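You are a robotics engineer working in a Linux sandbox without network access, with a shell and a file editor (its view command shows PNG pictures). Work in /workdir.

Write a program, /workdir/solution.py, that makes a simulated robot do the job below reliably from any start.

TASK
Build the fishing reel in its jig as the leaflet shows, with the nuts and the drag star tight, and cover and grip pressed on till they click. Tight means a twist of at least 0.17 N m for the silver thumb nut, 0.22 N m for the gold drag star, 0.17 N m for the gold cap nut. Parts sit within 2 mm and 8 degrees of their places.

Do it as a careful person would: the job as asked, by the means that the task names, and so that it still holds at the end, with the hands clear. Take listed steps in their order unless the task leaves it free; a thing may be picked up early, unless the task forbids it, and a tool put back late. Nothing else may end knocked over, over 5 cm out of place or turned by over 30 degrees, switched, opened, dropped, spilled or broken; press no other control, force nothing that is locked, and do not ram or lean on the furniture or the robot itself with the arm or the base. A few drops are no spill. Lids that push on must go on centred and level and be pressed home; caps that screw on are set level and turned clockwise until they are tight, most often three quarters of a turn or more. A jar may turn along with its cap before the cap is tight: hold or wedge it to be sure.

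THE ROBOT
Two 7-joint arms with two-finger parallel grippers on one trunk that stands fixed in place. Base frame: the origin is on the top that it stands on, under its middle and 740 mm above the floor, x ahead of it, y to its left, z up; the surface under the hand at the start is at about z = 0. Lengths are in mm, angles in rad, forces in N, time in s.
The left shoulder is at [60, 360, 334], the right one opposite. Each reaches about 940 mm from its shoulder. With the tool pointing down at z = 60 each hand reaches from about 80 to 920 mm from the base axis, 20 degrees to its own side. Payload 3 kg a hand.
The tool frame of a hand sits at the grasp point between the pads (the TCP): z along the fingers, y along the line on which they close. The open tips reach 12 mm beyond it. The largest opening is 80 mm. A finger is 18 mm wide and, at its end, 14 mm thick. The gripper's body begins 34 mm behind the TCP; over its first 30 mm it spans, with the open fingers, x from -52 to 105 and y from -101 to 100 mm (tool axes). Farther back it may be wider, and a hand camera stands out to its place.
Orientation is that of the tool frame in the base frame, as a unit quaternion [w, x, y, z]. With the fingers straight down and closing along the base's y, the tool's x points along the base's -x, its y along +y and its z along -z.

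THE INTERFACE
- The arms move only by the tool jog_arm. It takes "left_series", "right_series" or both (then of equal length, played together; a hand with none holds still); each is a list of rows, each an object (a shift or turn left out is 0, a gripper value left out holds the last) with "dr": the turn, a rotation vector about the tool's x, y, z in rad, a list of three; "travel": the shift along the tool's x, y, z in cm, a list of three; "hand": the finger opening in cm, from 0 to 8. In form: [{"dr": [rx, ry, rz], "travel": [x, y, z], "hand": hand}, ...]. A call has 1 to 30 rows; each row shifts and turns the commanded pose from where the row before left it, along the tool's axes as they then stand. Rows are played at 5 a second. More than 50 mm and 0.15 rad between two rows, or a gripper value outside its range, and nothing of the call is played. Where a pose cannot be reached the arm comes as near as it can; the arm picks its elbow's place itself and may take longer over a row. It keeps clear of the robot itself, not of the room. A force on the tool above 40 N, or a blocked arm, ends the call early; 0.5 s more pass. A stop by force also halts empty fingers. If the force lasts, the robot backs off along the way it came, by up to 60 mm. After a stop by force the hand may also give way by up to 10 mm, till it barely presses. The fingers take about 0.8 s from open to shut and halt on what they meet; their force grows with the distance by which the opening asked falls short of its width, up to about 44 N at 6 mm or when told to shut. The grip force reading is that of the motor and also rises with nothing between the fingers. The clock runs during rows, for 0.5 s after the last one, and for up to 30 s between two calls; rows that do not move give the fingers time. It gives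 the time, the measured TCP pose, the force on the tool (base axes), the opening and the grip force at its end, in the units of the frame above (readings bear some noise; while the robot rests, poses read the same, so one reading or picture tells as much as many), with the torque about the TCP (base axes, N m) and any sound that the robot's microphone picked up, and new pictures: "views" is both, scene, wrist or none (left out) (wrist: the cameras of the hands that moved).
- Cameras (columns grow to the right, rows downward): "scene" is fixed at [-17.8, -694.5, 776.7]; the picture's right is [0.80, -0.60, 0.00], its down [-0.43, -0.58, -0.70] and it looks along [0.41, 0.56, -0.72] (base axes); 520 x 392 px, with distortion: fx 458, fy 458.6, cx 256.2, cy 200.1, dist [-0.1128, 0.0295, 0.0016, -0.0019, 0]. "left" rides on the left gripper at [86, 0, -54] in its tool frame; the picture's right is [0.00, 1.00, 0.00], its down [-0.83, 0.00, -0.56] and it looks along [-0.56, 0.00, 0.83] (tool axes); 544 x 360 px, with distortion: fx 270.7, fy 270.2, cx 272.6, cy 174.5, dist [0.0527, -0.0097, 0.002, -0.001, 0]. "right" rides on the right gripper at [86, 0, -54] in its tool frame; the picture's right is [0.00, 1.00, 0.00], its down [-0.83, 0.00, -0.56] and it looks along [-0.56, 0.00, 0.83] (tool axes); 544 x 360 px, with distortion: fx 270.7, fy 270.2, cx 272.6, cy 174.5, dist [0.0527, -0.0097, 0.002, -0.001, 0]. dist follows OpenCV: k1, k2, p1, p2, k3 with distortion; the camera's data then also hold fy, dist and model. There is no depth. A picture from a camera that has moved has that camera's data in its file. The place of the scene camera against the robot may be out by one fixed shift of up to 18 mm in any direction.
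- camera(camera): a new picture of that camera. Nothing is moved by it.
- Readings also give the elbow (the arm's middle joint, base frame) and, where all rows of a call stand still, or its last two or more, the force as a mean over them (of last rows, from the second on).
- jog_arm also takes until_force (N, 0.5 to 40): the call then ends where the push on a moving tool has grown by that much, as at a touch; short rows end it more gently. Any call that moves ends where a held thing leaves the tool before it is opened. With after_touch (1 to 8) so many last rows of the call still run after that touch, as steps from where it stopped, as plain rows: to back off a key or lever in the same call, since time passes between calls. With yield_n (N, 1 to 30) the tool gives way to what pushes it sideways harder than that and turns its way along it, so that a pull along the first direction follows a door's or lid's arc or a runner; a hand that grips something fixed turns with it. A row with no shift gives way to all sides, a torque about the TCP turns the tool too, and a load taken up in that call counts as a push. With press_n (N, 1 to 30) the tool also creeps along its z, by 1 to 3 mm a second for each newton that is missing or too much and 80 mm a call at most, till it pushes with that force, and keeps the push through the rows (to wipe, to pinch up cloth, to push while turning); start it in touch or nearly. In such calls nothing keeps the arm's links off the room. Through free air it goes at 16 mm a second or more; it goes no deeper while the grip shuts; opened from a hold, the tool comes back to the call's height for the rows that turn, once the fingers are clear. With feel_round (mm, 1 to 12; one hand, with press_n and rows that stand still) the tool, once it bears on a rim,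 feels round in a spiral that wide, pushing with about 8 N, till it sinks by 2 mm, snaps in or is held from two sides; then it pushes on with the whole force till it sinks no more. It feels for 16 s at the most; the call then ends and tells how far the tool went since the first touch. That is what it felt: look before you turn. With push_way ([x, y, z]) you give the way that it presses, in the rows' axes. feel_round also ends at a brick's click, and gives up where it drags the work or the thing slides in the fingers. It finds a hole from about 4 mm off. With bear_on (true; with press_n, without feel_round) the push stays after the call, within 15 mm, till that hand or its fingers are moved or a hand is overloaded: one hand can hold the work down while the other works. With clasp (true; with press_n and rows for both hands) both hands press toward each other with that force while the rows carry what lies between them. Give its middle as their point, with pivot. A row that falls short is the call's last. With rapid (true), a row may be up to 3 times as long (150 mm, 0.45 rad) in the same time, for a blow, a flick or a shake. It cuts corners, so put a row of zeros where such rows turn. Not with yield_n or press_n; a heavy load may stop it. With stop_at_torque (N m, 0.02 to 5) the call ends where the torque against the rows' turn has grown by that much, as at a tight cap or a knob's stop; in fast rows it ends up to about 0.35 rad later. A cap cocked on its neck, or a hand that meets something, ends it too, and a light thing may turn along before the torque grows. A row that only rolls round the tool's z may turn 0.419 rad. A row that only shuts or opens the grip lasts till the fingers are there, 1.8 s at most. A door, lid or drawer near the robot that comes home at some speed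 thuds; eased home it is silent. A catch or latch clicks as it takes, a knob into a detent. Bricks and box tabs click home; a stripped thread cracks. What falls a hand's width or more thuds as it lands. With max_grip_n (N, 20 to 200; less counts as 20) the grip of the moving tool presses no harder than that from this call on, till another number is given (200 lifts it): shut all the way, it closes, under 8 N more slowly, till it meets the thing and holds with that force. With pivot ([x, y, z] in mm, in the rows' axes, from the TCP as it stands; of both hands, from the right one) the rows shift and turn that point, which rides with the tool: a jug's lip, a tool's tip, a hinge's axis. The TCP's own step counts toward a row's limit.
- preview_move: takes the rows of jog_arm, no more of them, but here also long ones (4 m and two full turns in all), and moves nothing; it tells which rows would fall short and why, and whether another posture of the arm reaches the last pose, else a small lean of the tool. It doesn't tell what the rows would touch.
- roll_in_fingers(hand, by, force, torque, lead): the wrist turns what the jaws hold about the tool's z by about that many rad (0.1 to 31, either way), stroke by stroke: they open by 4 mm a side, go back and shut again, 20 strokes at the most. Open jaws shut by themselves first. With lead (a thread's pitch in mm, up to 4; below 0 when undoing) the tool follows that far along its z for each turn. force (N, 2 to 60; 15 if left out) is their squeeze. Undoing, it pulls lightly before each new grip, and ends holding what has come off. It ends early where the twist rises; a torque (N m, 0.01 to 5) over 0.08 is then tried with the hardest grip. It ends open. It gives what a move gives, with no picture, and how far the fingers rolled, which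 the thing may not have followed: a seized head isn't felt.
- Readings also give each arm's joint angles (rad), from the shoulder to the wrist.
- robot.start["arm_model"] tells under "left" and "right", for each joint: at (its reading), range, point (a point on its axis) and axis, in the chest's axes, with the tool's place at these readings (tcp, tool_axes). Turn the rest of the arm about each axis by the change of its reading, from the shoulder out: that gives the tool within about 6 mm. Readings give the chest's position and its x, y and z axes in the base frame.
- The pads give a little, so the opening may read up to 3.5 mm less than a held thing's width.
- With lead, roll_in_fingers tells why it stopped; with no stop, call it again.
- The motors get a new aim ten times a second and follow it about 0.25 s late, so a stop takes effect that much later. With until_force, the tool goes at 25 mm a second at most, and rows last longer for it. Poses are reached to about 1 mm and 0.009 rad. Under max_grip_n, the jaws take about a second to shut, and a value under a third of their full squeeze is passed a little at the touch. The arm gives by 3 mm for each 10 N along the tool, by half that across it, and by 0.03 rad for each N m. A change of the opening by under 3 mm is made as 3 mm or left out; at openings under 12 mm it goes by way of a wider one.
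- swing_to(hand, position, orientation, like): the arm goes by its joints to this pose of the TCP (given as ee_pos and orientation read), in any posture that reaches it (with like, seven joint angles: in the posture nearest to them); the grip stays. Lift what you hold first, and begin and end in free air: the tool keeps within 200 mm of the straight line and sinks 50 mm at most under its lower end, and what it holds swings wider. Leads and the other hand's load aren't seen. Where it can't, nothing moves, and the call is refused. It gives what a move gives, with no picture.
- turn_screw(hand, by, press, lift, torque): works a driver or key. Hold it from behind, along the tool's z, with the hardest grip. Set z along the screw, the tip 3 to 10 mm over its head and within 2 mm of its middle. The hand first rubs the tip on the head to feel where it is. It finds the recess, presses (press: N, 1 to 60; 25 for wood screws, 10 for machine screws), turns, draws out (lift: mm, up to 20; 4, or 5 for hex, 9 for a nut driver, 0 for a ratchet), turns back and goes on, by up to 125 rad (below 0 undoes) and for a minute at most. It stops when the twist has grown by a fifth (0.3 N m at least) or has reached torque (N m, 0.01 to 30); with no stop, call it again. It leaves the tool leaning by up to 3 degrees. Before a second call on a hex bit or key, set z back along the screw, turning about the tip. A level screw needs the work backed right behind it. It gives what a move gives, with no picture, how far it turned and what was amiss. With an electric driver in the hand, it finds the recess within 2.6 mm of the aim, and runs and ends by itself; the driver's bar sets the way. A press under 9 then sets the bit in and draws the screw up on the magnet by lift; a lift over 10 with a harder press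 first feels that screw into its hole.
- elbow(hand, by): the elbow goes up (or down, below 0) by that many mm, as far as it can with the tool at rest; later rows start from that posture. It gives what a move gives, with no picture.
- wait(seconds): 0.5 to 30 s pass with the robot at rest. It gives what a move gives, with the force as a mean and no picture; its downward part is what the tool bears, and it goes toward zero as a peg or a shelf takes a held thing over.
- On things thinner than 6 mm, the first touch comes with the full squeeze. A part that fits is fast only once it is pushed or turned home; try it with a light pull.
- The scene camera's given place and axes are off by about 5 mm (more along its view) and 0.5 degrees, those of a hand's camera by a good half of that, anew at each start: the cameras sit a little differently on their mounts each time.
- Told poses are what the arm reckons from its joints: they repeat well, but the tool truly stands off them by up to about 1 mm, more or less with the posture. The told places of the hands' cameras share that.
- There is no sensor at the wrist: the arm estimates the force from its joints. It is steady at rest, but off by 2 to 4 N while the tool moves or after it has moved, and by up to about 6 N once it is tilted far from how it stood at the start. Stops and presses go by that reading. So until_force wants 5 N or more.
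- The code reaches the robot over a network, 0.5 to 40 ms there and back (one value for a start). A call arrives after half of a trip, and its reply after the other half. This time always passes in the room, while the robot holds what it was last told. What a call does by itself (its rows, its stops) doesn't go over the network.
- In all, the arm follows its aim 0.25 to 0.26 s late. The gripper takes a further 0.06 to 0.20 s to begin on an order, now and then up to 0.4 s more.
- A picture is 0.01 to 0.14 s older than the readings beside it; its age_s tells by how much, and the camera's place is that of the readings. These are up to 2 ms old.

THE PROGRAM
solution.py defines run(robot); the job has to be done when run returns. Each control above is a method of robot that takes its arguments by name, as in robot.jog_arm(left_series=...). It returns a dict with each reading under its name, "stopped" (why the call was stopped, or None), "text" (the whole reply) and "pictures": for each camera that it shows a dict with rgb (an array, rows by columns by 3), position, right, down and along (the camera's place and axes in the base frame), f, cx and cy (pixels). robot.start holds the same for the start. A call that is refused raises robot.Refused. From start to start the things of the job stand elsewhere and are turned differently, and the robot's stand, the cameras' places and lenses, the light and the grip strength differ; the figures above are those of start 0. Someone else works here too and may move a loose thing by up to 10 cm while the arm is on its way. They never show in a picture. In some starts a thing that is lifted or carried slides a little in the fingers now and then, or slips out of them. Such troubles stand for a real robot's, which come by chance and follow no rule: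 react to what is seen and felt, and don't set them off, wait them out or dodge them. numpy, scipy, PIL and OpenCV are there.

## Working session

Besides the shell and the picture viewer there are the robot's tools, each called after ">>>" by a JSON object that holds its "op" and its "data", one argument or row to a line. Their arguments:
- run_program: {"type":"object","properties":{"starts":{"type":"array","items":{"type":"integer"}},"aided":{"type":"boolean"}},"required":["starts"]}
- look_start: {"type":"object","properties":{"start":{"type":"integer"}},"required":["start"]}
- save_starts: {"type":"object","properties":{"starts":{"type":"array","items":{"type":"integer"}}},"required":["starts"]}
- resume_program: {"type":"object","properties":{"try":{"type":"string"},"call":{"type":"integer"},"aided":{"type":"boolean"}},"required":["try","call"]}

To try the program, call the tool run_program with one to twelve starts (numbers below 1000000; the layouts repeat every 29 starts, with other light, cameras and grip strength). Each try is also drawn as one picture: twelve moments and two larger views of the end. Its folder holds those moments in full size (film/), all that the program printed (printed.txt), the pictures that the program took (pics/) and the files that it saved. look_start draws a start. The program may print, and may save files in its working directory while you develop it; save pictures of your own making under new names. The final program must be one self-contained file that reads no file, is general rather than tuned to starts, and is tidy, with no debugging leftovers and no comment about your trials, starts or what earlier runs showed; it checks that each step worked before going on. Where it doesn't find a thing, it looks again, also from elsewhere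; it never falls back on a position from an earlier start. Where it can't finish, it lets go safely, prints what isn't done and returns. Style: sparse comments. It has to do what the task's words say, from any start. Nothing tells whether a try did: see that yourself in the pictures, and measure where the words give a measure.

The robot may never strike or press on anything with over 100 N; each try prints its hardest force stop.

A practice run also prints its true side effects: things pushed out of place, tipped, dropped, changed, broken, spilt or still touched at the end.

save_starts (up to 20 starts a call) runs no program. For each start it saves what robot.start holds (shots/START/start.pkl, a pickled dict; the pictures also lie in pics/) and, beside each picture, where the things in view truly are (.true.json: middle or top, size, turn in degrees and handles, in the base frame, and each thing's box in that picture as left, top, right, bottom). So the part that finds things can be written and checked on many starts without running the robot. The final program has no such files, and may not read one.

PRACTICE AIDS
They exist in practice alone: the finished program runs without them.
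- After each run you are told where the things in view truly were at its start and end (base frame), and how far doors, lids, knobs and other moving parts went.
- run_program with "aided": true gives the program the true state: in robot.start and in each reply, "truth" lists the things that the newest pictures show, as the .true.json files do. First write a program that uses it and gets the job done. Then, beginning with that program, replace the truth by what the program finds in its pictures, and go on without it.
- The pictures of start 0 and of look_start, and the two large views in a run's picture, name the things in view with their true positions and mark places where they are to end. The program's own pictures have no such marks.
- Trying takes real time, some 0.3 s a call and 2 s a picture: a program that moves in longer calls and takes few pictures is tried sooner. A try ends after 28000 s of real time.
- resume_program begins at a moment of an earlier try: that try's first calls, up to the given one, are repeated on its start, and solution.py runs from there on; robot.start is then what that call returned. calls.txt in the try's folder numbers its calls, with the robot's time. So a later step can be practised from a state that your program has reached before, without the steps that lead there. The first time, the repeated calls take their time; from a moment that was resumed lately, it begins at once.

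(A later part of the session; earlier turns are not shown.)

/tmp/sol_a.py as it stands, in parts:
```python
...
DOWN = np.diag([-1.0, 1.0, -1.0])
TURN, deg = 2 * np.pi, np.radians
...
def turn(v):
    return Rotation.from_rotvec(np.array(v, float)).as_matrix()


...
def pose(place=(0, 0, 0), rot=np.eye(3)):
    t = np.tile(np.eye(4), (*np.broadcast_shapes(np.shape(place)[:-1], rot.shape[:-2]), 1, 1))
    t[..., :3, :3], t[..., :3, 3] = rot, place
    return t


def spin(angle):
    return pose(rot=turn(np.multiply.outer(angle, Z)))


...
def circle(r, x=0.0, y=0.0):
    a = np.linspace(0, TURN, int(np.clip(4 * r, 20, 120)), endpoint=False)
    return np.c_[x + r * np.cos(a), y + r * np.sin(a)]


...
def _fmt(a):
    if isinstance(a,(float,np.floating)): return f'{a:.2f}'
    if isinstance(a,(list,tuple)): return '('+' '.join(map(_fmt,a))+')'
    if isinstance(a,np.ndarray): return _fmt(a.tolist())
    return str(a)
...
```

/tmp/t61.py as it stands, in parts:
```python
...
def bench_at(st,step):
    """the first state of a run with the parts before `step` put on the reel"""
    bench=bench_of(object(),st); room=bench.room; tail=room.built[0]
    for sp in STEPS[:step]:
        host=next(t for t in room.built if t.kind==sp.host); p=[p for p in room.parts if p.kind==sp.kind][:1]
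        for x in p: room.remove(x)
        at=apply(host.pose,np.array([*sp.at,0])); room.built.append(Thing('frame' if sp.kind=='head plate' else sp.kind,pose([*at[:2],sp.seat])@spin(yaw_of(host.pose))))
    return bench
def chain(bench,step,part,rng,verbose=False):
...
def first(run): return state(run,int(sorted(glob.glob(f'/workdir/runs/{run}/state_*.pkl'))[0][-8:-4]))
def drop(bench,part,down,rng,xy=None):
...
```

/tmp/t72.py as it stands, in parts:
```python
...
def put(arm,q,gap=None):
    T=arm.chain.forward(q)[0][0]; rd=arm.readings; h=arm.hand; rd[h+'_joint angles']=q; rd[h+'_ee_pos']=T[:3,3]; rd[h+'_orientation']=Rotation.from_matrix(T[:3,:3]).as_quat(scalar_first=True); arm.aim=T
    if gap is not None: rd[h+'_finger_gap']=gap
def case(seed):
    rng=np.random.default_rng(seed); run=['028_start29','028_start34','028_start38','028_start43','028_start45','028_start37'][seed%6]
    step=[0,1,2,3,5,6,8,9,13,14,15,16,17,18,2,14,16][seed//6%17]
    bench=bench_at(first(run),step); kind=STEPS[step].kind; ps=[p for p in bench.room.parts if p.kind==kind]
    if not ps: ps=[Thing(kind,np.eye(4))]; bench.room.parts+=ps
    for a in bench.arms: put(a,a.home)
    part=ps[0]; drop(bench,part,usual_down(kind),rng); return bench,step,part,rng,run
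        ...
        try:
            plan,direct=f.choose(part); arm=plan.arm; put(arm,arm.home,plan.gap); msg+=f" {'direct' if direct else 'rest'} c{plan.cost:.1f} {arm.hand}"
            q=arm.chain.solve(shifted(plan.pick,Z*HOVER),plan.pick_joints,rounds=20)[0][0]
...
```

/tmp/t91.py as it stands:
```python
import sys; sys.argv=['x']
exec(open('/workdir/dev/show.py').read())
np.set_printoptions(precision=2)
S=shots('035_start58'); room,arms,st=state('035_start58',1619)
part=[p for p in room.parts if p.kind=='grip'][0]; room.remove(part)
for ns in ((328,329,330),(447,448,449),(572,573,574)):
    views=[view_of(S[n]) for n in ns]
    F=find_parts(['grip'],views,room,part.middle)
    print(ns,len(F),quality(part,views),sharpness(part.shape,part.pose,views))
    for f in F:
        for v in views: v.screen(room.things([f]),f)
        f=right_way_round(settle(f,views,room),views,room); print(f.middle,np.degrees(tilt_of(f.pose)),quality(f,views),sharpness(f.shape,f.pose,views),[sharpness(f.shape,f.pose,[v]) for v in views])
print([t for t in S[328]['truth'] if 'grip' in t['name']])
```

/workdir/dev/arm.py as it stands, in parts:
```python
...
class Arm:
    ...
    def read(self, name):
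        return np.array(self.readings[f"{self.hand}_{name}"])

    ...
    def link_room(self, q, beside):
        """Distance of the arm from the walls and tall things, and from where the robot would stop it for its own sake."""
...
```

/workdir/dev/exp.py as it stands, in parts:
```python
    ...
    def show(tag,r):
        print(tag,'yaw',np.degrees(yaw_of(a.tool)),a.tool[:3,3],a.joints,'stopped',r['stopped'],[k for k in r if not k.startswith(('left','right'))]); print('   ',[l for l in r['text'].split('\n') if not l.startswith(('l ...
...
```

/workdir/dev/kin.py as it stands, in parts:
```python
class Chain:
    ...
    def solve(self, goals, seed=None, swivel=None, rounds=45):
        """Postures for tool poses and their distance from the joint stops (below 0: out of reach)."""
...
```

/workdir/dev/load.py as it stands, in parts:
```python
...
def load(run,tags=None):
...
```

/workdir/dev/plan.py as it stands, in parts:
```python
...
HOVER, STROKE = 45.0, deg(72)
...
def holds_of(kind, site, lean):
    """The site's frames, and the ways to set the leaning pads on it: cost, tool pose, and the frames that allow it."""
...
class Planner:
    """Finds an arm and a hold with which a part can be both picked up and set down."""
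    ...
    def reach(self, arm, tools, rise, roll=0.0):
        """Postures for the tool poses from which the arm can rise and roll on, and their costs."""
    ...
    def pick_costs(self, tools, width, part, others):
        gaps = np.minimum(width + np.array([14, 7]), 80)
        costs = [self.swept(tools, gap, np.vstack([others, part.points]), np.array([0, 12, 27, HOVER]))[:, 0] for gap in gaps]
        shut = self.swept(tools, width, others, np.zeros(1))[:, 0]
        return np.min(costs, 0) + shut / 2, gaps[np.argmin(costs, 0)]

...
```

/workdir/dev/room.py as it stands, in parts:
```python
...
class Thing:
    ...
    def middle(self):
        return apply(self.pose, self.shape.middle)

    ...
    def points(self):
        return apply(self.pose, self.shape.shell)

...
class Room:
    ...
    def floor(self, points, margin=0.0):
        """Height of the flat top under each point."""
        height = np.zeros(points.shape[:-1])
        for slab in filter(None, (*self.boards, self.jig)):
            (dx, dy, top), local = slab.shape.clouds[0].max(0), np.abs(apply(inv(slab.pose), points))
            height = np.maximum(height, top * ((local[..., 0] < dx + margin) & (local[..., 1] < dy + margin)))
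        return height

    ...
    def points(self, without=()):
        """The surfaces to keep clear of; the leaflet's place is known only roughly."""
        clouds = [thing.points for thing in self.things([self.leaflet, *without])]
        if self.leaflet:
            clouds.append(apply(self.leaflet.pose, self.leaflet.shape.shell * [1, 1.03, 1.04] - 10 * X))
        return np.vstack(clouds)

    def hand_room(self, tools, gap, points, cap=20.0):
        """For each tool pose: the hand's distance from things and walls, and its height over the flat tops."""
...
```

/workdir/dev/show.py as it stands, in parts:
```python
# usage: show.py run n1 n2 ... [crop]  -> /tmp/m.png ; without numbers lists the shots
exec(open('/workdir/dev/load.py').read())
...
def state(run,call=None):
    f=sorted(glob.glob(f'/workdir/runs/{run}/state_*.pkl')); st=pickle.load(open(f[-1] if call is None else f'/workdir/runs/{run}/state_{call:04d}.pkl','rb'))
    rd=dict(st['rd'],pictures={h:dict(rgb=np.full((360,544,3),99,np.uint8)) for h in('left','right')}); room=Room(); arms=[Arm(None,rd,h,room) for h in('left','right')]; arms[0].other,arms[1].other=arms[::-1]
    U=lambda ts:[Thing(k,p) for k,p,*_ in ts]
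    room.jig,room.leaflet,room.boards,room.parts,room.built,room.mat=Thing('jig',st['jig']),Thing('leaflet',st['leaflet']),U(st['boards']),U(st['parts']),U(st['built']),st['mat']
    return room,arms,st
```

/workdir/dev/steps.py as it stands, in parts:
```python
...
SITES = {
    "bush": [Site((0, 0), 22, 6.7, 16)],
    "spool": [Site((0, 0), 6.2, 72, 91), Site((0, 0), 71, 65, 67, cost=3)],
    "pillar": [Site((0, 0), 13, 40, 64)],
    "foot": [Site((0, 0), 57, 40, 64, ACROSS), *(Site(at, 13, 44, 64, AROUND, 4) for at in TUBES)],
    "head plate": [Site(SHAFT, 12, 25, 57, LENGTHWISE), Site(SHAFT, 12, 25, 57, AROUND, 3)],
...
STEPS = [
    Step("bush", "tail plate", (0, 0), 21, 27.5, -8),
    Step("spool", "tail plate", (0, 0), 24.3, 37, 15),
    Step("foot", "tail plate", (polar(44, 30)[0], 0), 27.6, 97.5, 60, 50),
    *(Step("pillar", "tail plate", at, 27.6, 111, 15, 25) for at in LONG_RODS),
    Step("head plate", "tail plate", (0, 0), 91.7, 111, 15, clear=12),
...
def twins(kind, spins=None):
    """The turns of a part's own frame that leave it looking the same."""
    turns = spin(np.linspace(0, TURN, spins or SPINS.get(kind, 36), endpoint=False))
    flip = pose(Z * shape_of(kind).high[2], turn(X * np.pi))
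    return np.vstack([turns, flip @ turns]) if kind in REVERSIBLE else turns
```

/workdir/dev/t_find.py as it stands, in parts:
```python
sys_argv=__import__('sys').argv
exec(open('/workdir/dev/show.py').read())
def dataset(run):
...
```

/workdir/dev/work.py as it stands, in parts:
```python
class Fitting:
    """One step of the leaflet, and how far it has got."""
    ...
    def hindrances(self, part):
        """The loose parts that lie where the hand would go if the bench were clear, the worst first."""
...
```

```bash
cd /tmp; sed -i 's/plan,direct=f.choose(part); arm=plan.arm; put/plan,direct=f.choose(part)\n            if not plan: raise Trouble\n            arm=plan.arm; put/' t72.py; (RANGE="range(0,102,2)" timeout 560 python3 t72.py > o1.txt 2>&1 &  RANGE="range(1,102,2)" timeout 560 python3 t72.py > o2.txt 2>&1; wait); cat o1.txt o2.txt | wc -l; cat o1.txt o2.txt | grep -E "FAIL|NOWAY|Error"; cat o1.txt o2.txt | grep -c direct; python3 t91.py
```

```text
78
3 start43 bush (179,414) y34  FAIL FAIL FAIL cpu75
55 start34 cover (520,-293) y-26  direct c5.4 right NOWAY direct c5.3 right OK cpu56
66
Still running in the background as job /tmp/bash_jobs.1000/158d74c68637 (pid 6797).
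```

```bash
sleep 45; cat /tmp/bash_jobs.1000/158d74c68637/stdout | tail -8; cat > /tmp/t100.py <<'E'
exec(open('/tmp/t72.py').read())
bench,step,part,rng,run=case(3); f=Fitting(STEPS[step],bench)
print(part.middle,[a.chain.point[0] for a in bench.arms],bench.room.mat)
for p in bench.room.parts:
    if np.linalg.norm(p.middle-part.middle)<200: print(p.kind,p.middle)
print([h.kind for h in f.hindrances(part)])
E
cd /tmp; python3 t100.py; cd /workdir/dev/old/ctx10; cat geo.py shape.py parts.py steps.py view.py hand.py kin.py room.py arm.py match.py find.py scout.py plan.py grasp.py bench.py work.py devlib.py > /tmp/sol_old.py; cd /tmp; SOL=/tmp/sol_old.py RANGE="[3]" python3 t72.py
```

```text
66
(328, 329, 330) 1 (0.3263921635963339, 3.0) 0.22362099646361286
[344.94 -89.14  15.72] 54.85992270872428 (0.3873718188097609, 3.0) 0.31507659681228994 [0.2996519288602697, 0.32237300608087116, 0.3244646463688934]
(447, 448, 449) 1 (0.31979072420777116, 3.0) 0.22013831070027917
[345.03 -89.39  15.74] 54.98602457356745 (0.3871391674336668, 3.0) 0.3051769888586649 [0.29333559328862263, 0.30755817717311035, 0.3160391234750342]
(572, 573, 574) 1 (0.3297216343553671, 3.0) 0.23912442496539135
[344.74 -89.15  15.33] 54.6472943435786 (0.3702758630474306, 3.0) 0.29477106890263816 [0.29779239995734635, 0.29062461435370396, 0.29617807490326026]
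[]
[178.53 413.79   8.  ] [array([ 60.1, 359.8, 333.9]), array([  60.1, -360.2,  333.9])] [[   0.   -499.54]
 [ 699.65  700.46]]
spool [183.41 503.99  46.13]
bush [178.53 413.79   8.  ]
pillar [267.41 356.57  41.92]
pillar [265.1  301.93  42.07]
nut [326.15 541.76  11.01]
[]
3 start43 bush (179,414) y34  FAIL FAIL FAIL cpu76
```

```bash
cd /workdir; ls shots | tr '\n' ' '; cat > /tmp/t101.py <<'E'
import json,glob,numpy as np,pickle,os,re
rows=[]
for k in range(19):
    T={}
    for f in glob.glob(f'/workdir/shots/{k}/pics/*.true.json'):
        d=json.load(open(f)); d=d if isinstance(d,list) else d.get('things',d)
        for t in d:
            if 'centre' in t: T[(t['name'],tuple(t['centre']))]=t
    for (n,c),t in T.items():
        d=[np.hypot(c[0]-60,c[1]-s*360) for s in (1,-1)]
        rows.append((round(min(d)),k,n,c))
print(len(rows)); print(*sorted(rows)[:28],sep='\n')
E
python3 /tmp/t101.py
```

```text
0 1 10 11 12 13 14 15 16 17 18 2 3 4 5 6 7 8 9 298
(124, 7, 'flanged drag sleeve', (182.0, -382.0, 9.0))
(126, 14, 'brass main gear', (54.0, -234.0, 5.0))
(134, 2, 'flanged drag sleeve', (185.0, -312.0, 9.0))
(135, 11, 'silver thumb nut', (194.0, 380.0, 7.0))
(138, 12, 'steel pinion', (142.0, -249.0, 6.0))
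(145, 18, 'flanged drag sleeve', (188.0, -292.0, 9.0))
(147, 4, 'black gear cover', (169.0, -262.0, 13.0))
(147, 9, 'green braid spool', (207.0, 366.0, 46.0))
(153, 16, 'silver thumb nut', (184.0, 270.0, 7.0))
(154, 6, 'brass main gear', (202.0, -301.0, 5.0))
(154, 6, 'silver thumb nut', (190.0, 278.0, 7.0))
(154, 10, 'green braid spool', (190.0, 443.0, 46.0))
(157, 8, 'flanged drag sleeve', (214.0, -389.0, 9.0))
(160, 18, 'green braid spool', (200.0, 437.0, 46.0))
(161, 4, 'reel head plate', (155.0, 230.0, 38.0))
(161, 12, 'reel foot', (165.0, 238.0, 13.0))
(162, 13, 'reel foot', (117.0, 208.0, 13.0))
(168, 8, 'silver thumb nut', (223.0, 400.0, 7.0))
(172, 4, 'silver thumb nut', (232.0, 368.0, 7.0))
(176, 0, 'silver thumb nut', (221.0, 289.0, 9.0))
(177, 15, 'flanged drag sleeve', (237.0, -357.0, 15.0))
(179, 13, 'frame pillar', (239.0, 364.0, 42.0))
(180, 2, 'brass spool bush', (233.0, 311.0, 8.0))
(181, 0, 'gold cap nut', (233.0, -307.0, 12.0))
(181, 17, 'flanged drag sleeve', (236.0, -402.0, 19.0))
(186, 13, 'frame pillar', (239.0, 309.0, 42.0))
(187, 5, 'brass spool bush', (195.0, 231.0, 8.0))
(187, 10, 'brass spool bush', (190.0, 226.0, 8.0))
```

```bash
cat > /tmp/t102.py <<'E'
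exec(open('/tmp/t72.py').read())
def probe(bench,part):
    P=Planner(bench.arms,bench.room); others=bench.room.points([part]); others=others[np.linalg.norm(others-part.middle,axis=1)<300]; best=(np.inf,)
    site=SITES[part.kind][0]; starts=(part.pose@twins(part.kind)[:36][:,None]@(pose([*site.at,0])@spin(deg(site.azimuths)))).reshape(-1,4,4)
    for slant in (0,15,-15,30,-30,45,-45,60,-60):
        H=holds_of(part.kind,site,slant)[1]
        if not H: continue
        tools=starts@H[0][1]; pc=P.pick_costs(tools,site.width,part,others)[0]; ok=np.isfinite(pc)
        if not ok.any(): continue
        for a in bench.arms:
            c=P.reach(a,tools[ok],HOVER)[1]+pc[ok]
            best=min(best,(c.min(),a.hand[0],slant))
    return best
if 'KIND' in os.environ:
    kind=os.environ['KIND']; side=int(os.environ['SIDE'])
    bench=bench_at(first(os.environ.get('RUN','028_start29')),0); part=next(p for p in bench.room.parts if p.kind==kind); bench.room.parts=[part]
    for a in bench.arms: put(a,a.home,40)
    for ang in range(-100,101,20):
        line=f'{ang:5d} '
        for r in (120,135,155,180):
            part.pose=pose([60+r*np.cos(deg(ang)),side*(360+r*np.sin(deg(ang))),0]); part.pose[2,3]=bench.room.floor(part.middle)
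            for d in (0,7,14):
                for a in bench.arms: a.daring=d
                b=probe(bench,part)
                if np.isfinite(b[0]): break
            line+=f"({part.middle[0]:4.0f},{part.middle[1]:4.0f}) "+(f'{b[0]:4.1f}{b[1]}{b[2]:4d} d{d:<3d}' if np.isfinite(b[0]) else '   ----       ')
        print(line,flush=True)
E
cd /tmp; (KIND=nut SIDE=1 timeout 560 python3 t102.py > o1.txt 2>&1 &  KIND=sleeve SIDE=-1 timeout 560 python3 t102.py > o2.txt 2>&1; wait); cat o1.txt o2.txt
```

```text
 -100 (  39, 242)    ----       (  37, 227)    ----       (  33, 207)    ----       (  29, 183)    ----       
  -80 (  81, 242)    ----       (  83, 227)    ----       (  87, 207)    ----       (  91, 183)    ----       
  -60 ( 120, 256)    ----       ( 128, 243)    ----       ( 138, 226)    ----       ( 150, 204)    ----       
  -40 ( 152, 283)    ----       ( 163, 273)    ----       ( 179, 260)    ----       ( 198, 244)    ----       
  -20 ( 173, 319)    ----       ( 187, 314)    ----       ( 206, 307)    ----       ( 229, 298)    ----       
    0 ( 180, 360)    ----       ( 195, 360)    ----       ( 215, 360)    ----       ( 240, 360)    ----       
   20 ( 173, 401)    ----       ( 187, 406)    ----       ( 206, 413)    ----       ( 229, 422)    ----       
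   40 ( 152, 437)    ----       ( 163, 447)    ----       ( 179, 460)    ----       ( 198, 476)    ----       
   60 ( 120, 464)    ----       ( 128, 477)    ----       ( 138, 494)    ----       ( 150, 516)    ----       
   80 (  81, 478)    ----       (  83, 493)    ----       (  87, 513)    ----       (  91, 537)    ----       
  100 (  39, 478)    ----       (  37, 493)    ----       (  33, 513)    ----       (  29, 537)    ----       
 -100 (  39,-242)  3.5l -30 d14 (  37,-227)  3.4l -30 d0  (  33,-207)  2.2l -15 d0  (  29,-183)  1.1l -15 d0  
  -80 (  81,-242)  4.1l -30 d7  (  83,-227)  3.4l -30 d0  (  87,-207)  1.5l -30 d0  (  91,-183)  1.0l -15 d0  
  -60 ( 120,-256)  3.7l -30 d7  ( 128,-243)  3.0l -30 d0  ( 138,-226)  1.5l -15 d0  ( 150,-204)  0.8l -15 d0  
  -40 ( 152,-283)  3.9l -30 d7  ( 163,-273)  3.2l -30 d0  ( 179,-260)  1.7l  45 d0  ( 198,-244)  1.0l -15 d0  
  -20 ( 173,-319)  4.1l -30 d7  ( 187,-314)  3.4l -30 d0  ( 206,-307)  1.9l  45 d0  ( 229,-298)  1.6l -15 d0  
    0 ( 180,-360)  4.2l -30 d7  ( 195,-360)  3.6l -30 d0  ( 215,-360)  2.3l  45 d0  ( 240,-360)  2.2l -30 d0  
   20 ( 173,-401)  8.3r  45 d7  ( 187,-406)  4.5l  45 d0  ( 206,-413)  2.8l  45 d0  ( 229,-422)  2.6l  45 d0  
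   40 ( 152,-437)  7.7r  45 d14 ( 163,-447)  7.1r  45 d0  ( 179,-460)  5.1r  45 d0  ( 198,-476)  3.9r  45 d0  
   60 ( 120,-464)  7.8r  45 d14 ( 128,-477)  7.1r  45 d0  ( 138,-494)  5.1r  45 d0  ( 150,-516)  3.9r  45 d0  
   80 (  81,-478)  7.7r  45 d14 (  83,-493)  7.2r  45 d0  (  87,-513)  5.1r  45 d0  (  91,-537)  3.9r  45 d0  
  100 (  39,-478)  7.7r  45 d14 (  37,-493)  7.4r  45 d0  (  33,-513)  5.1r  45 d0  (  29,-537)  3.9r  45 d0  
```

```bash
cd /tmp; python3 - <<'E'
s=open('/tmp/t102.py').read()
s=s.replace("""        if not H: continue
""","""        H=[h for h in H if bench.room.hand_room((starts[0]@h[1])[None],site.width+7,others[:1])[1][0]>1.0]
        if not H: continue
""")
open('/tmp/t102.py','w').write(s)
E
(KIND=nut SIDE=1 timeout 560 python3 t102.py > o1.txt 2>&1 &  KIND=bush SIDE=1 RUN=028_start43 timeout 560 python3 t102.py > o2.txt 2>&1; wait); cat o1.txt o2.txt
```

```text
 -100 (  39, 242)  3.3r -30 d14 (  37, 227)  3.1r -30 d0  (  33, 207)  2.0r -15 d0  (  29, 183)  0.7r -15 d0  
  -80 (  81, 242)  3.9r -30 d7  (  83, 227)  3.1r -30 d0  (  87, 207)  1.3r -30 d0  (  91, 183)  0.4r -15 d0  
  -60 ( 120, 256)  3.4r -30 d7  ( 128, 243)  2.7r -30 d0  ( 138, 226)  1.3r -15 d0  ( 150, 204)  0.3r  45 d0  
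  -40 ( 152, 283)  3.3r  45 d14 ( 163, 273)  2.3r  45 d0  ( 179, 260)  1.5r  45 d0  ( 198, 244)  0.8r -15 d0  
  -20 ( 173, 319)  3.5r  45 d14 ( 187, 314)  3.4r  45 d0  ( 206, 307)  1.7r -15 d0  ( 229, 298)  1.7r  45 d0  
    0 ( 180, 360)  3.6r  45 d14 ( 195, 360)  3.4r  45 d7  ( 215, 360)  2.2r -15 d0  ( 240, 360)  2.1r  45 d0  
   20 ( 173, 401)  4.0r  45 d14 ( 187, 406)  5.9l  45 d0  ( 206, 413)  4.2r  30 d0  ( 229, 422)  2.5r  30 d0  
   40 ( 152, 437)  7.8l  45 d14 ( 163, 447)  6.7l  45 d7  ( 179, 460)  5.0l  45 d0  ( 198, 476)  4.3l  45 d0  
   60 ( 120, 464)    ----       ( 128, 477)    ----       ( 138, 494)    ----       ( 150, 516)    ----       
   80 (  81, 478)    ----       (  83, 493)    ----       (  87, 513)    ----       (  91, 537)    ----       
  100 (  39, 478)    ----       (  37, 493)    ----       (  33, 513)    ----       (  29, 537)    ----       
 -100 (  39, 242)  4.0r -30 d7  (  37, 227)  3.3r -30 d0  (  33, 207)  2.0r -15 d0  (  29, 183)  0.7r -15 d0  
  -80 (  81, 242)  4.1r -30 d7  (  83, 227)  3.4r -30 d0  (  87, 207)  1.7r -30 d0  (  91, 183)  0.4r -15 d0  
  -60 ( 120, 256)  3.6r -30 d7  ( 128, 243)  2.9r -30 d0  ( 138, 226)  1.3r -15 d0  ( 150, 204)  0.3r -15 d0  
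  -40 ( 152, 283)  4.3r -30 d7  ( 163, 273)  2.2r  45 d0  ( 179, 260)  1.6r -15 d0  ( 198, 244)  0.7r   0 d0  
  -20 ( 173, 319)  3.8r  45 d14 ( 187, 314)  3.7r  45 d0  ( 206, 307)  1.7r -15 d0  ( 229, 298)  1.0r -15 d0  
    0 ( 180, 360)  4.1r  45 d14 ( 195, 360)  6.4r  45 d0  ( 215, 360)  2.0r -15 d0  ( 240, 360)  1.3r -15 d0  
   20 ( 173, 401)  8.1l  45 d7  ( 187, 406)  4.6r  45 d0  ( 206, 413)  4.6r  30 d0  ( 229, 422)  4.4l  45 d0  
   40 ( 152, 437)  7.9l  45 d14 ( 163, 447)  5.7l  45 d0  ( 179, 460)  5.2l  45 d0  ( 198, 476)  3.4l   0 d0  
   60 ( 120, 464)  7.9l  45 d14 ( 128, 477)  7.4l  45 d0  ( 138, 494)  5.4l  45 d0  ( 150, 516)  4.3l  45 d0  
   80 (  81, 478)  8.2l  45 d14 (  83, 493)    ----       (  87, 513)  6.2l  45 d0  (  91, 537)  5.0l   0 d0  
  100 (  39, 478)    ----       (  37, 493)    ----       (  33, 513)  7.1l  45 d0  (  29, 537)  3.8l   0 d0  
```

```bash
cd /tmp; sed -i 's/for ang in range(-100,101,20):/for ang in eval(os.environ.get("ANG","range(-100,101,20)")):/' t102.py; (SOL=/tmp/sol_old.py ANG="range(30,101,10)" KIND=nut SIDE=1 timeout 560 python3 t102.py > o1.txt 2>&1 &  ANG="range(30,101,10)" KIND=nut SIDE=1 timeout 560 python3 t102.py > o2.txt 2>&1; wait); cat o1.txt o2.txt; grep -E "plan foot" /workdir/runs/035_start63/log.txt; sed -i 's/rows.append((round(min(d)),k,n,c))/rows.append((round(min(d)),k,n,c)) if abs(c[1])>420 and c[0]<250 else 0/' t101.py; python3 t101.py
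```

```text
   30 ( 164, 420)  7.4l  45 d14 ( 177, 428)  6.3l  45 d0  ( 194, 438)  4.9l  45 d0  ( 216, 450)  3.9l  45 d0  
   40 ( 152, 437)    ----       ( 163, 447)    ----       ( 179, 460)  5.1l  45 d0  ( 198, 476)  4.1l  45 d0  
   50 ( 137, 452)  8.3l  45 d14 ( 147, 463)  7.2l  45 d7  ( 160, 479)    ----       ( 176, 498)    ----       
   60 ( 120, 464)    ----       ( 128, 477)    ----       ( 138, 494)    ----       ( 150, 516)    ----       
   70 ( 101, 473)    ----       ( 106, 487)    ----       ( 113, 506)    ----       ( 122, 529)    ----       
   80 (  81, 478)    ----       (  83, 493)    ----       (  87, 513)    ----       (  91, 537)    ----       
   90 (  60, 480)    ----       (  60, 495)    ----       (  60, 515)    ----       (  60, 540)    ----       
  100 (  39, 478)    ----       (  37, 493)    ----       (  33, 513)    ----       (  29, 537)    ----       
   30 ( 164, 420)  7.4l  45 d14 ( 177, 428)  6.3l  45 d0  ( 194, 438)  4.9l  45 d0  ( 216, 450)  3.9l  45 d0  
   40 ( 152, 437)  7.8l  45 d14 ( 163, 447)  6.7l  45 d7  ( 179, 460)  5.0l  45 d0  ( 198, 476)  4.3l  45 d0  
   50 ( 137, 452)  8.3l  45 d14 ( 147, 463)  7.8l  45 d0  ( 160, 479)  6.2l  45 d0  ( 176, 498)    ----       
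   60 ( 120, 464)    ----       ( 128, 477)    ----       ( 138, 494)    ----       ( 150, 516)    ----       
   70 ( 101, 473)    ----       ( 106, 487)    ----       ( 113, 506)    ----       ( 122, 529)    ----       
   80 (  81, 478)    ----       (  83, 493)    ----       (  87, 513)    ----       (  91, 537)    ----       
   90 (  60, 480)    ----       (  60, 495)    ----       (  60, 515)    ----       (  60, 540)    ----       
  100 (  39, 478)    ----       (  37, 493)    ----       (  33, 513)    ----       (  29, 537)    ----       
[232] plan foot (133.22 473.51 12.82) 90.00 <-0.2 0.5 0.2 y117.0 t90> False 12.99 left drop 0.00 hold (-8.46 -25.08 52.00) lean -45.00 cpu 44.78
[260] plan foot (150.91 -14.43 12.97) 90.00 <0.1 0.4 0.0 y30.0 t90> True 6.84 left drop 34.00 hold (-6.00 -22.00 61.00) lean 60.00 cpu 16.76
5
(154, 10, 'green braid spool', (190.0, 443.0, 46.0))
(160, 18, 'green braid spool', (200.0, 437.0, 46.0))
(190, 14, 'green braid spool', (184.0, 504.0, 46.0))
(193, 0, 'reel foot', (232.0, 447.0, 13.0))
(208, 4, 'green braid spool', (244.0, 456.0, 47.0))
```

```bash
cat > /tmp/t103.py <<'E'
exec(open('/tmp/t72.py').read())
kind=os.environ.get('KIND','nut')
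bench=bench_at(first('028_start29'),0); part=next(p for p in bench.room.parts if p.kind==kind); bench.room.parts=[part]; print(bench.room.mat)
for a in bench.arms: put(a,a.home,40)
print(bench.arms[0].chain.low,bench.arms[0].chain.high)
rng=np.random.default_rng(0)
for xy in eval(os.environ['XY']):
    part.pose=pose([*xy,0]); P=Planner(bench.arms,bench.room); others=bench.room.points([part]); others=others[np.linalg.norm(others-part.middle,axis=1)<300]
    site=SITES[part.kind][0]; starts=part.pose@twins(part.kind)[:36]; rows=[]
    for slant in (0,15,-15,30,-30,45,-45,60,-60,75):
        H=[h for h in holds_of(part.kind,site,slant)[1] if bench.room.hand_room((starts[0]@h[1])[None],site.width+7,others[:1])[1][0]>1.0]
        if not H: continue
        tools=starts@H[0][1]; pc=P.pick_costs(tools,site.width,part,others)[0]; ok=np.flatnonzero(np.isfinite(pc))
        if not len(ok): continue
        for a in bench.arms:
            idx=np.repeat(ok,40); q,sl=a.chain.solve(tools[idx],rng.uniform(a.chain.low,a.chain.high,(len(idx),7)),rounds=50); g=sl>0.04
            if g.any():
                r=a.link_room(q[g],a.other.home); k=r.argmax(); rows.append((r[k].round(),a.hand,slant,idx[g][k]*10,q[g][k].round(2).tolist(),sl[g][k].round(2),int((r>2).sum())))
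    print(xy,*sorted(rows)[::-1][:4],sep='\n   ',flush=True)
E
cd /tmp; (XY="[(128,477),(150,516),(100,480)]" timeout 560 python3 t103.py > o1.txt 2>&1 &  XY="[(176,498),(113,506),(70,495)]" timeout 560 python3 t103.py > o2.txt 2>&1; wait); cat o1.txt o2.txt
```

```text
[[   0.   -600.46]
 [ 696.4   593.54]]
[-2.86 -1.73 -2.86  0.1  -2.86 -0.58 -3.65] [2.86 1.73 2.86 3.04 2.86 3.12 2.08]
(128, 477)
   (-14.0, 'left', 45, 0, [1.36, 1.24, -0.94, 2.92, 1.28, 1.25, -1.25], 0.12, 0)
   (-26.0, 'left', 30, 0, [-0.48, 0.61, 0.11, 2.72, 2.46, -0.39, -2.81], 0.18, 0)
   (-26.0, 'left', -30, 180, [-0.47, 0.61, 0.1, 2.72, 2.47, -0.39, 0.32], 0.18, 0)
   (-44.0, 'left', 0, 200, [-0.49, 0.31, -0.21, 2.97, 2.67, 0.14, 0.12], 0.07, 0)
(150, 516)
   (-29.0, 'left', 45, 320, [-1.51, -1.28, 2.41, 2.98, 1.49, 0.92, -1.62], 0.06, 0)
   (-29.0, 'left', -15, 100, [0.54, 0.56, -0.77, 2.96, 2.68, 0.26, -1.09], 0.07, 0)
   (-58.0, 'left', 0, 80, [-0.47, 0.32, -0.21, 2.9, 2.39, 0.1, -1.66], 0.14, 0)
(100, 480)
   (-61.0, 'left', 0, 230, [-0.68, 0.3, -0.22, 2.99, 2.71, 0.16, 0.41], 0.05, 0)
   (-106.0, 'left', 15, 100, [-1.87, 0.44, 0.79, 2.97, 1.99, -0.16, -1.33], 0.07, 0)
[[   0.   -600.46]
 [ 696.4   593.54]]
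[-2.86 -1.73 -2.86  0.1  -2.86 -0.58 -3.65] [2.86 1.73 2.86 3.04 2.86 3.12 2.08]
(176, 498)
   (-1.0, 'left', 0, 90, [-2.68, -0.42, 2.4, 3.0, 2.11, 0.33, -0.8], 0.04, 0)
   (-11.0, 'left', 45, 330, [-1.6, -1.25, 2.26, 2.91, 1.28, 1.01, -1.45], 0.13, 0)
   (-17.0, 'left', 30, 330, [-0.06, 0.61, -0.05, 2.71, 2.31, -0.37, -2.92], 0.21, 0)
   (-17.0, 'left', 15, 270, [-0.65, 0.22, -0.22, 2.96, -2.66, 0.27, 0.23], 0.07, 0)
(113, 506)
   (-60.0, 'left', 0, 110, [2.73, -0.32, 2.78, 2.97, 2.43, 0.17, -1.27], 0.07, 0)
(70, 495)
   (-123.0, 'left', 15, 90, [2.02, -0.47, 2.45, 2.92, -2.02, -0.26, 1.78], 0.12, 0)
```

```bash
cat > /tmp/t104.py <<'E'
import sys; sys.argv=['x']
exec(open('/workdir/dev/show.py').read())
best={}
for f in sorted(glob.glob('/workdir/runs/0[123]*/')):
    run=f.split('/')[-2]; S=sorted(glob.glob(f+'state_*.pkl'))
    if not S: continue
    st=pickle.load(open(S[0],'rb'))
    if st['step']==0: best[int(run.split('start')[1])%29]=st
print(sorted(best))
im=np.full((1400,1700,3),255,np.uint8)
for panel,rel in ((0,False),(1,True)):
  for k,st in best.items():
    off=st['jig'][:2,3]-[285,0]; 
    if not rel: print(k,off.round(),end=' ')
    P=lambda p:(int(panel*850+100+p[0]-rel*off[0]),int(750-p[1]+rel*off[1]))
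    for s in(1,-1): cv2.circle(im,P((60,360*s)),75,(0,0,0),1)
    cv2.line(im,P((0,st['mat'][1,1])),P((700,st['mat'][1,1])),(0,0,0))
    for kind,T in st['parts']:
        m=Thing(kind,T).middle; left=kind in('bush','spool','foot','head plate','nut','pillar')
        cv2.circle(im,P(m),3,(255,0,0) if left else (0,0,255),-1); cv2.putText(im,kind[:2]+str(k),P(m),0,0.35,(80,80,80))
cv2.imwrite('/tmp/m.png',im)
E
cd /tmp; python3 t104.py
```

```text
[0, 1, 2, 3, 4, 5, 6, 7, 8, 9, 10, 11, 12, 13, 14, 15, 16, 17, 18]
0 [-0.  1.] 2 [-0.  0.] Traceback (most recent call last):
  File "/tmp/t104.py", line 18, in <module>
    for kind,T in st['parts']:
        ^^^^^^
ValueError: too many values to unpack (expected 2)
```

View /tmp/m.png

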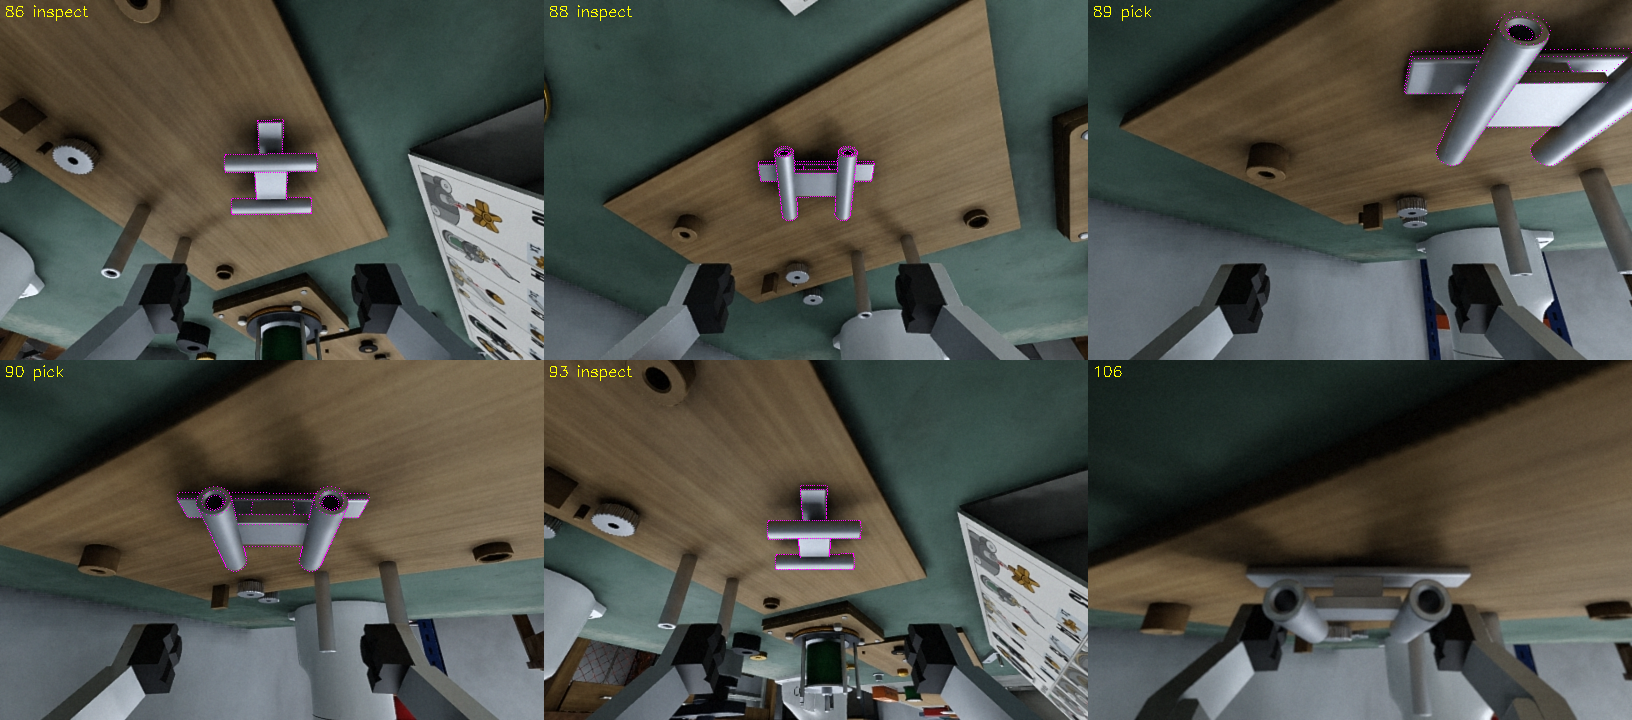

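```bash
cd /tmp; sed -i "s/for kind,T in st\['parts'\]/for kind,T,*_ in st['parts']/" t104.py; python3 t104.py
```

```text
[0, 1, 2, 3, 4, 5, 6, 7, 8, 9, 10, 11, 12, 13, 14, 15, 16, 17, 18]
0 [-0.  1.] 2 [-0.  0.] 4 [-0. -0.] 8 [ 1. 50.] 11 [ -0. 100.] 14 [ 0. 99.] 5 [-0. -0.] 9 [-0. 50.] 16 [  0. 100.] 1 [0. 1.] 3 [-0.  1.] 6 [  0. 100.] 7 [0. 0.] 10 [ -0. 100.] 12 [  0. 100.] 13 [-50.  99.] 15 [0. 1.] 17 [-0.  0.] 18 [ 0. 50.] 
```

View /tmp/m.png

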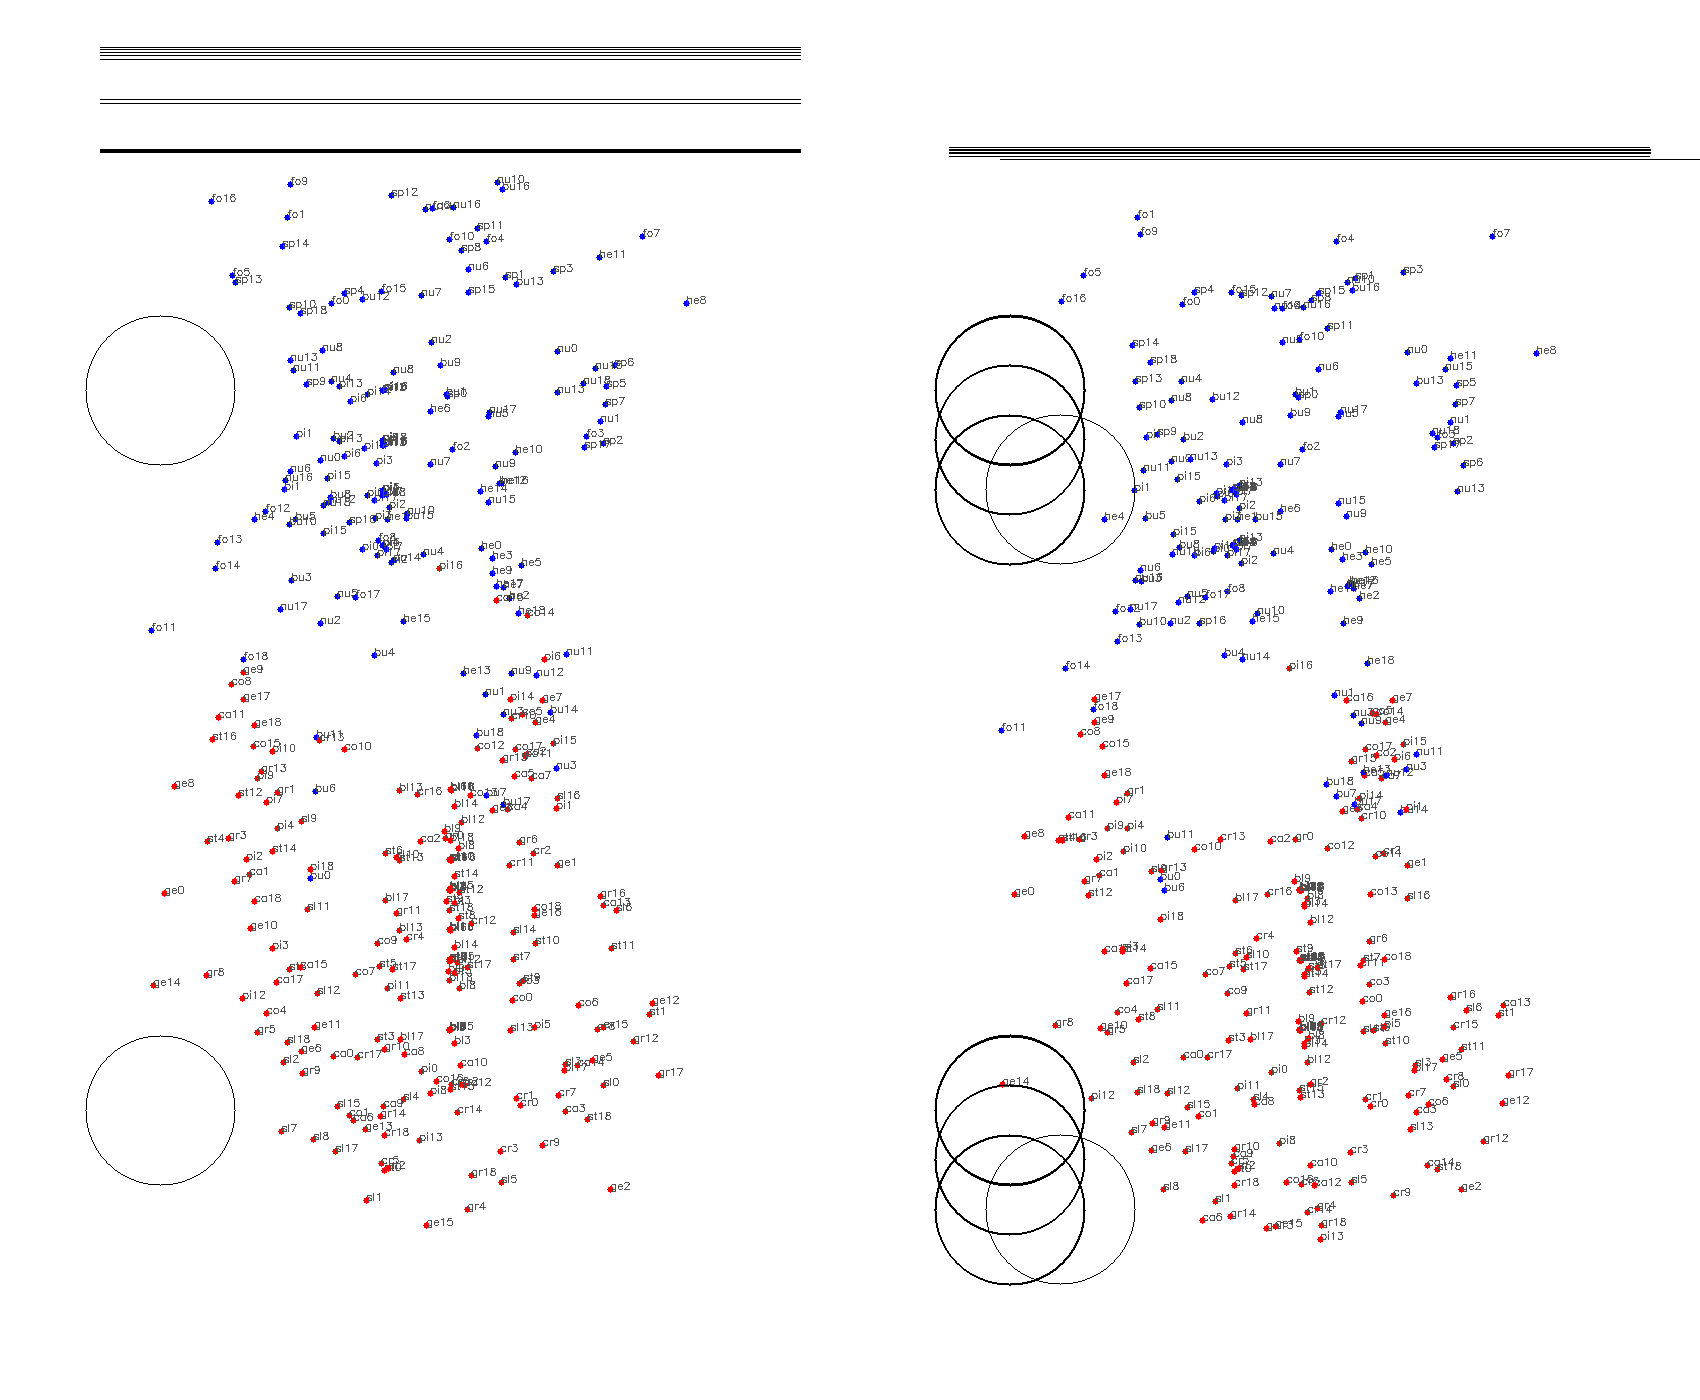

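```bash
cat > /tmp/t105.py <<'E'
exec(open('/tmp/t72.py').read())
def probe(bench,part):
    P=Planner(bench.arms,bench.room); others=bench.room.points([part]); others=others[np.linalg.norm(others-part.middle,axis=1)<300]; best=(np.inf,)
    for n,site in enumerate(SITES[part.kind]):
      for slant in range(-180,180,15):
        frames,H=holds_of(part.kind,site,slant); starts=(part.pose@twins(part.kind)[:,None]@frames)
        rough=starts@pose(Z*site.high,turn(Y*deg(slant))@DOWN); a=bench.arms[0]
        rc=P.reach(a,rough,HOVER)[1]
        for c,h,fits in H:
            ok=(rc+c<best[0])&fits
            if not ok.any(): continue
            tools=starts[ok]@h; pc=P.pick_costs(tools,site.width,part,others)[0]; g=np.isfinite(pc)
            if g.any():
                t=(P.reach(a,tools[g],HOVER)[1]+pc[g]+c).min(); best=min(best,(t,n,slant))
    return best
if 'RUN' in os.environ:
    bench=bench_at(first(os.environ['RUN']),2); part=next(p for p in bench.room.parts if p.kind=='foot'); bench.room.parts=[part]; rng=np.random.default_rng(1); jy=bench.room.jig.pose[1,3]
    for a in bench.arms: put(a,a.home,40)
    n=0
    while n<int(os.environ.get('N',24)):
        xy=np.array([rng.uniform(80,230),jy+rng.uniform(430,540)]); drop(bench,part,X,rng,xy)
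        if np.linalg.norm(xy-[60,360])<125 or np.linalg.norm(part.points[:,:2]-[60,360],axis=1).min()<95: continue
        n+=1
        for d in (0,7,14):
            for a in bench.arms: a.daring=d
            b=probe(bench,part)
            if np.isfinite(b[0]): break
        print(xy.round(),round(np.degrees(np.arctan2(*part.pose[1::-1,1])))%180,_fmt(b),d,flush=True)
E
cd /tmp; (RUN=028_start29 timeout 570 python3 t105.py > o1.txt 2>&1 &  SOL=/tmp/sol_old.py RUN=028_start29 timeout 570 python3 t105.py > o2.txt 2>&1; wait); paste o1.txt o2.txt | column -t -s$'\t'
```

```text
bash: column: command not found
```

```bash
cd /tmp; paste o1.txt o2.txt
```

```text
[157. 534.] 148 (inf) 14	[157. 534.] 148 (inf) 14
[222. 464.] 80 (1.97 0 -45) 0	[222. 464.] 80 (1.97 0 -45) 0
[204. 475.] 130 (7.81 2 60) 0	[204. 475.] 130 (7.81 2 60) 0
[ 84. 512.] 126 (inf) 14	[ 84. 512.] 126 (inf) 14
[129. 516.] 32 (inf) 14	[129. 516.] 32 (inf) 14
[122. 483.] 123 (inf) 14	[122. 483.] 123 (inf) 14
[224. 509.] 127 (9.03 2 75) 0	[224. 509.] 127 (9.03 2 75) 0
[197. 497.] 98 (10.50 1 135) 0	[197. 497.] 98 (10.50 1 135) 0
[ 89. 500.] 72 (inf) 14	[ 89. 500.] 72 (inf) 14
[169. 458.] 67 (6.96 0 -30) 0	[169. 458.] 67 (6.96 0 -30) 0
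[156. 486.] 32 (inf) 14	[156. 486.] 32 (inf) 14
[102. 520.] 4 (inf) 14	[102. 520.] 4 (inf) 14
[198. 451.] 52 (7.72 1 -45) 0	[198. 451.] 52 (7.72 1 -45) 0
[209. 526.] 99 (inf) 14	[209. 526.] 99 (inf) 14
[188. 521.] 23 (9.18 1 -60) 0	[188. 521.] 23 (9.18 1 -60) 0
[112. 500.] 53 (inf) 14	[112. 500.] 53 (inf) 14
[225. 446.] 38 (7.20 1 60) 0	[225. 446.] 38 (7.20 1 60) 0
[112. 521.] 115 (inf) 14	[112. 521.] 115 (inf) 14
[204. 448.] 60 (3.60 0 -45) 0	[204. 448.] 60 (3.60 0 -45) 0
```

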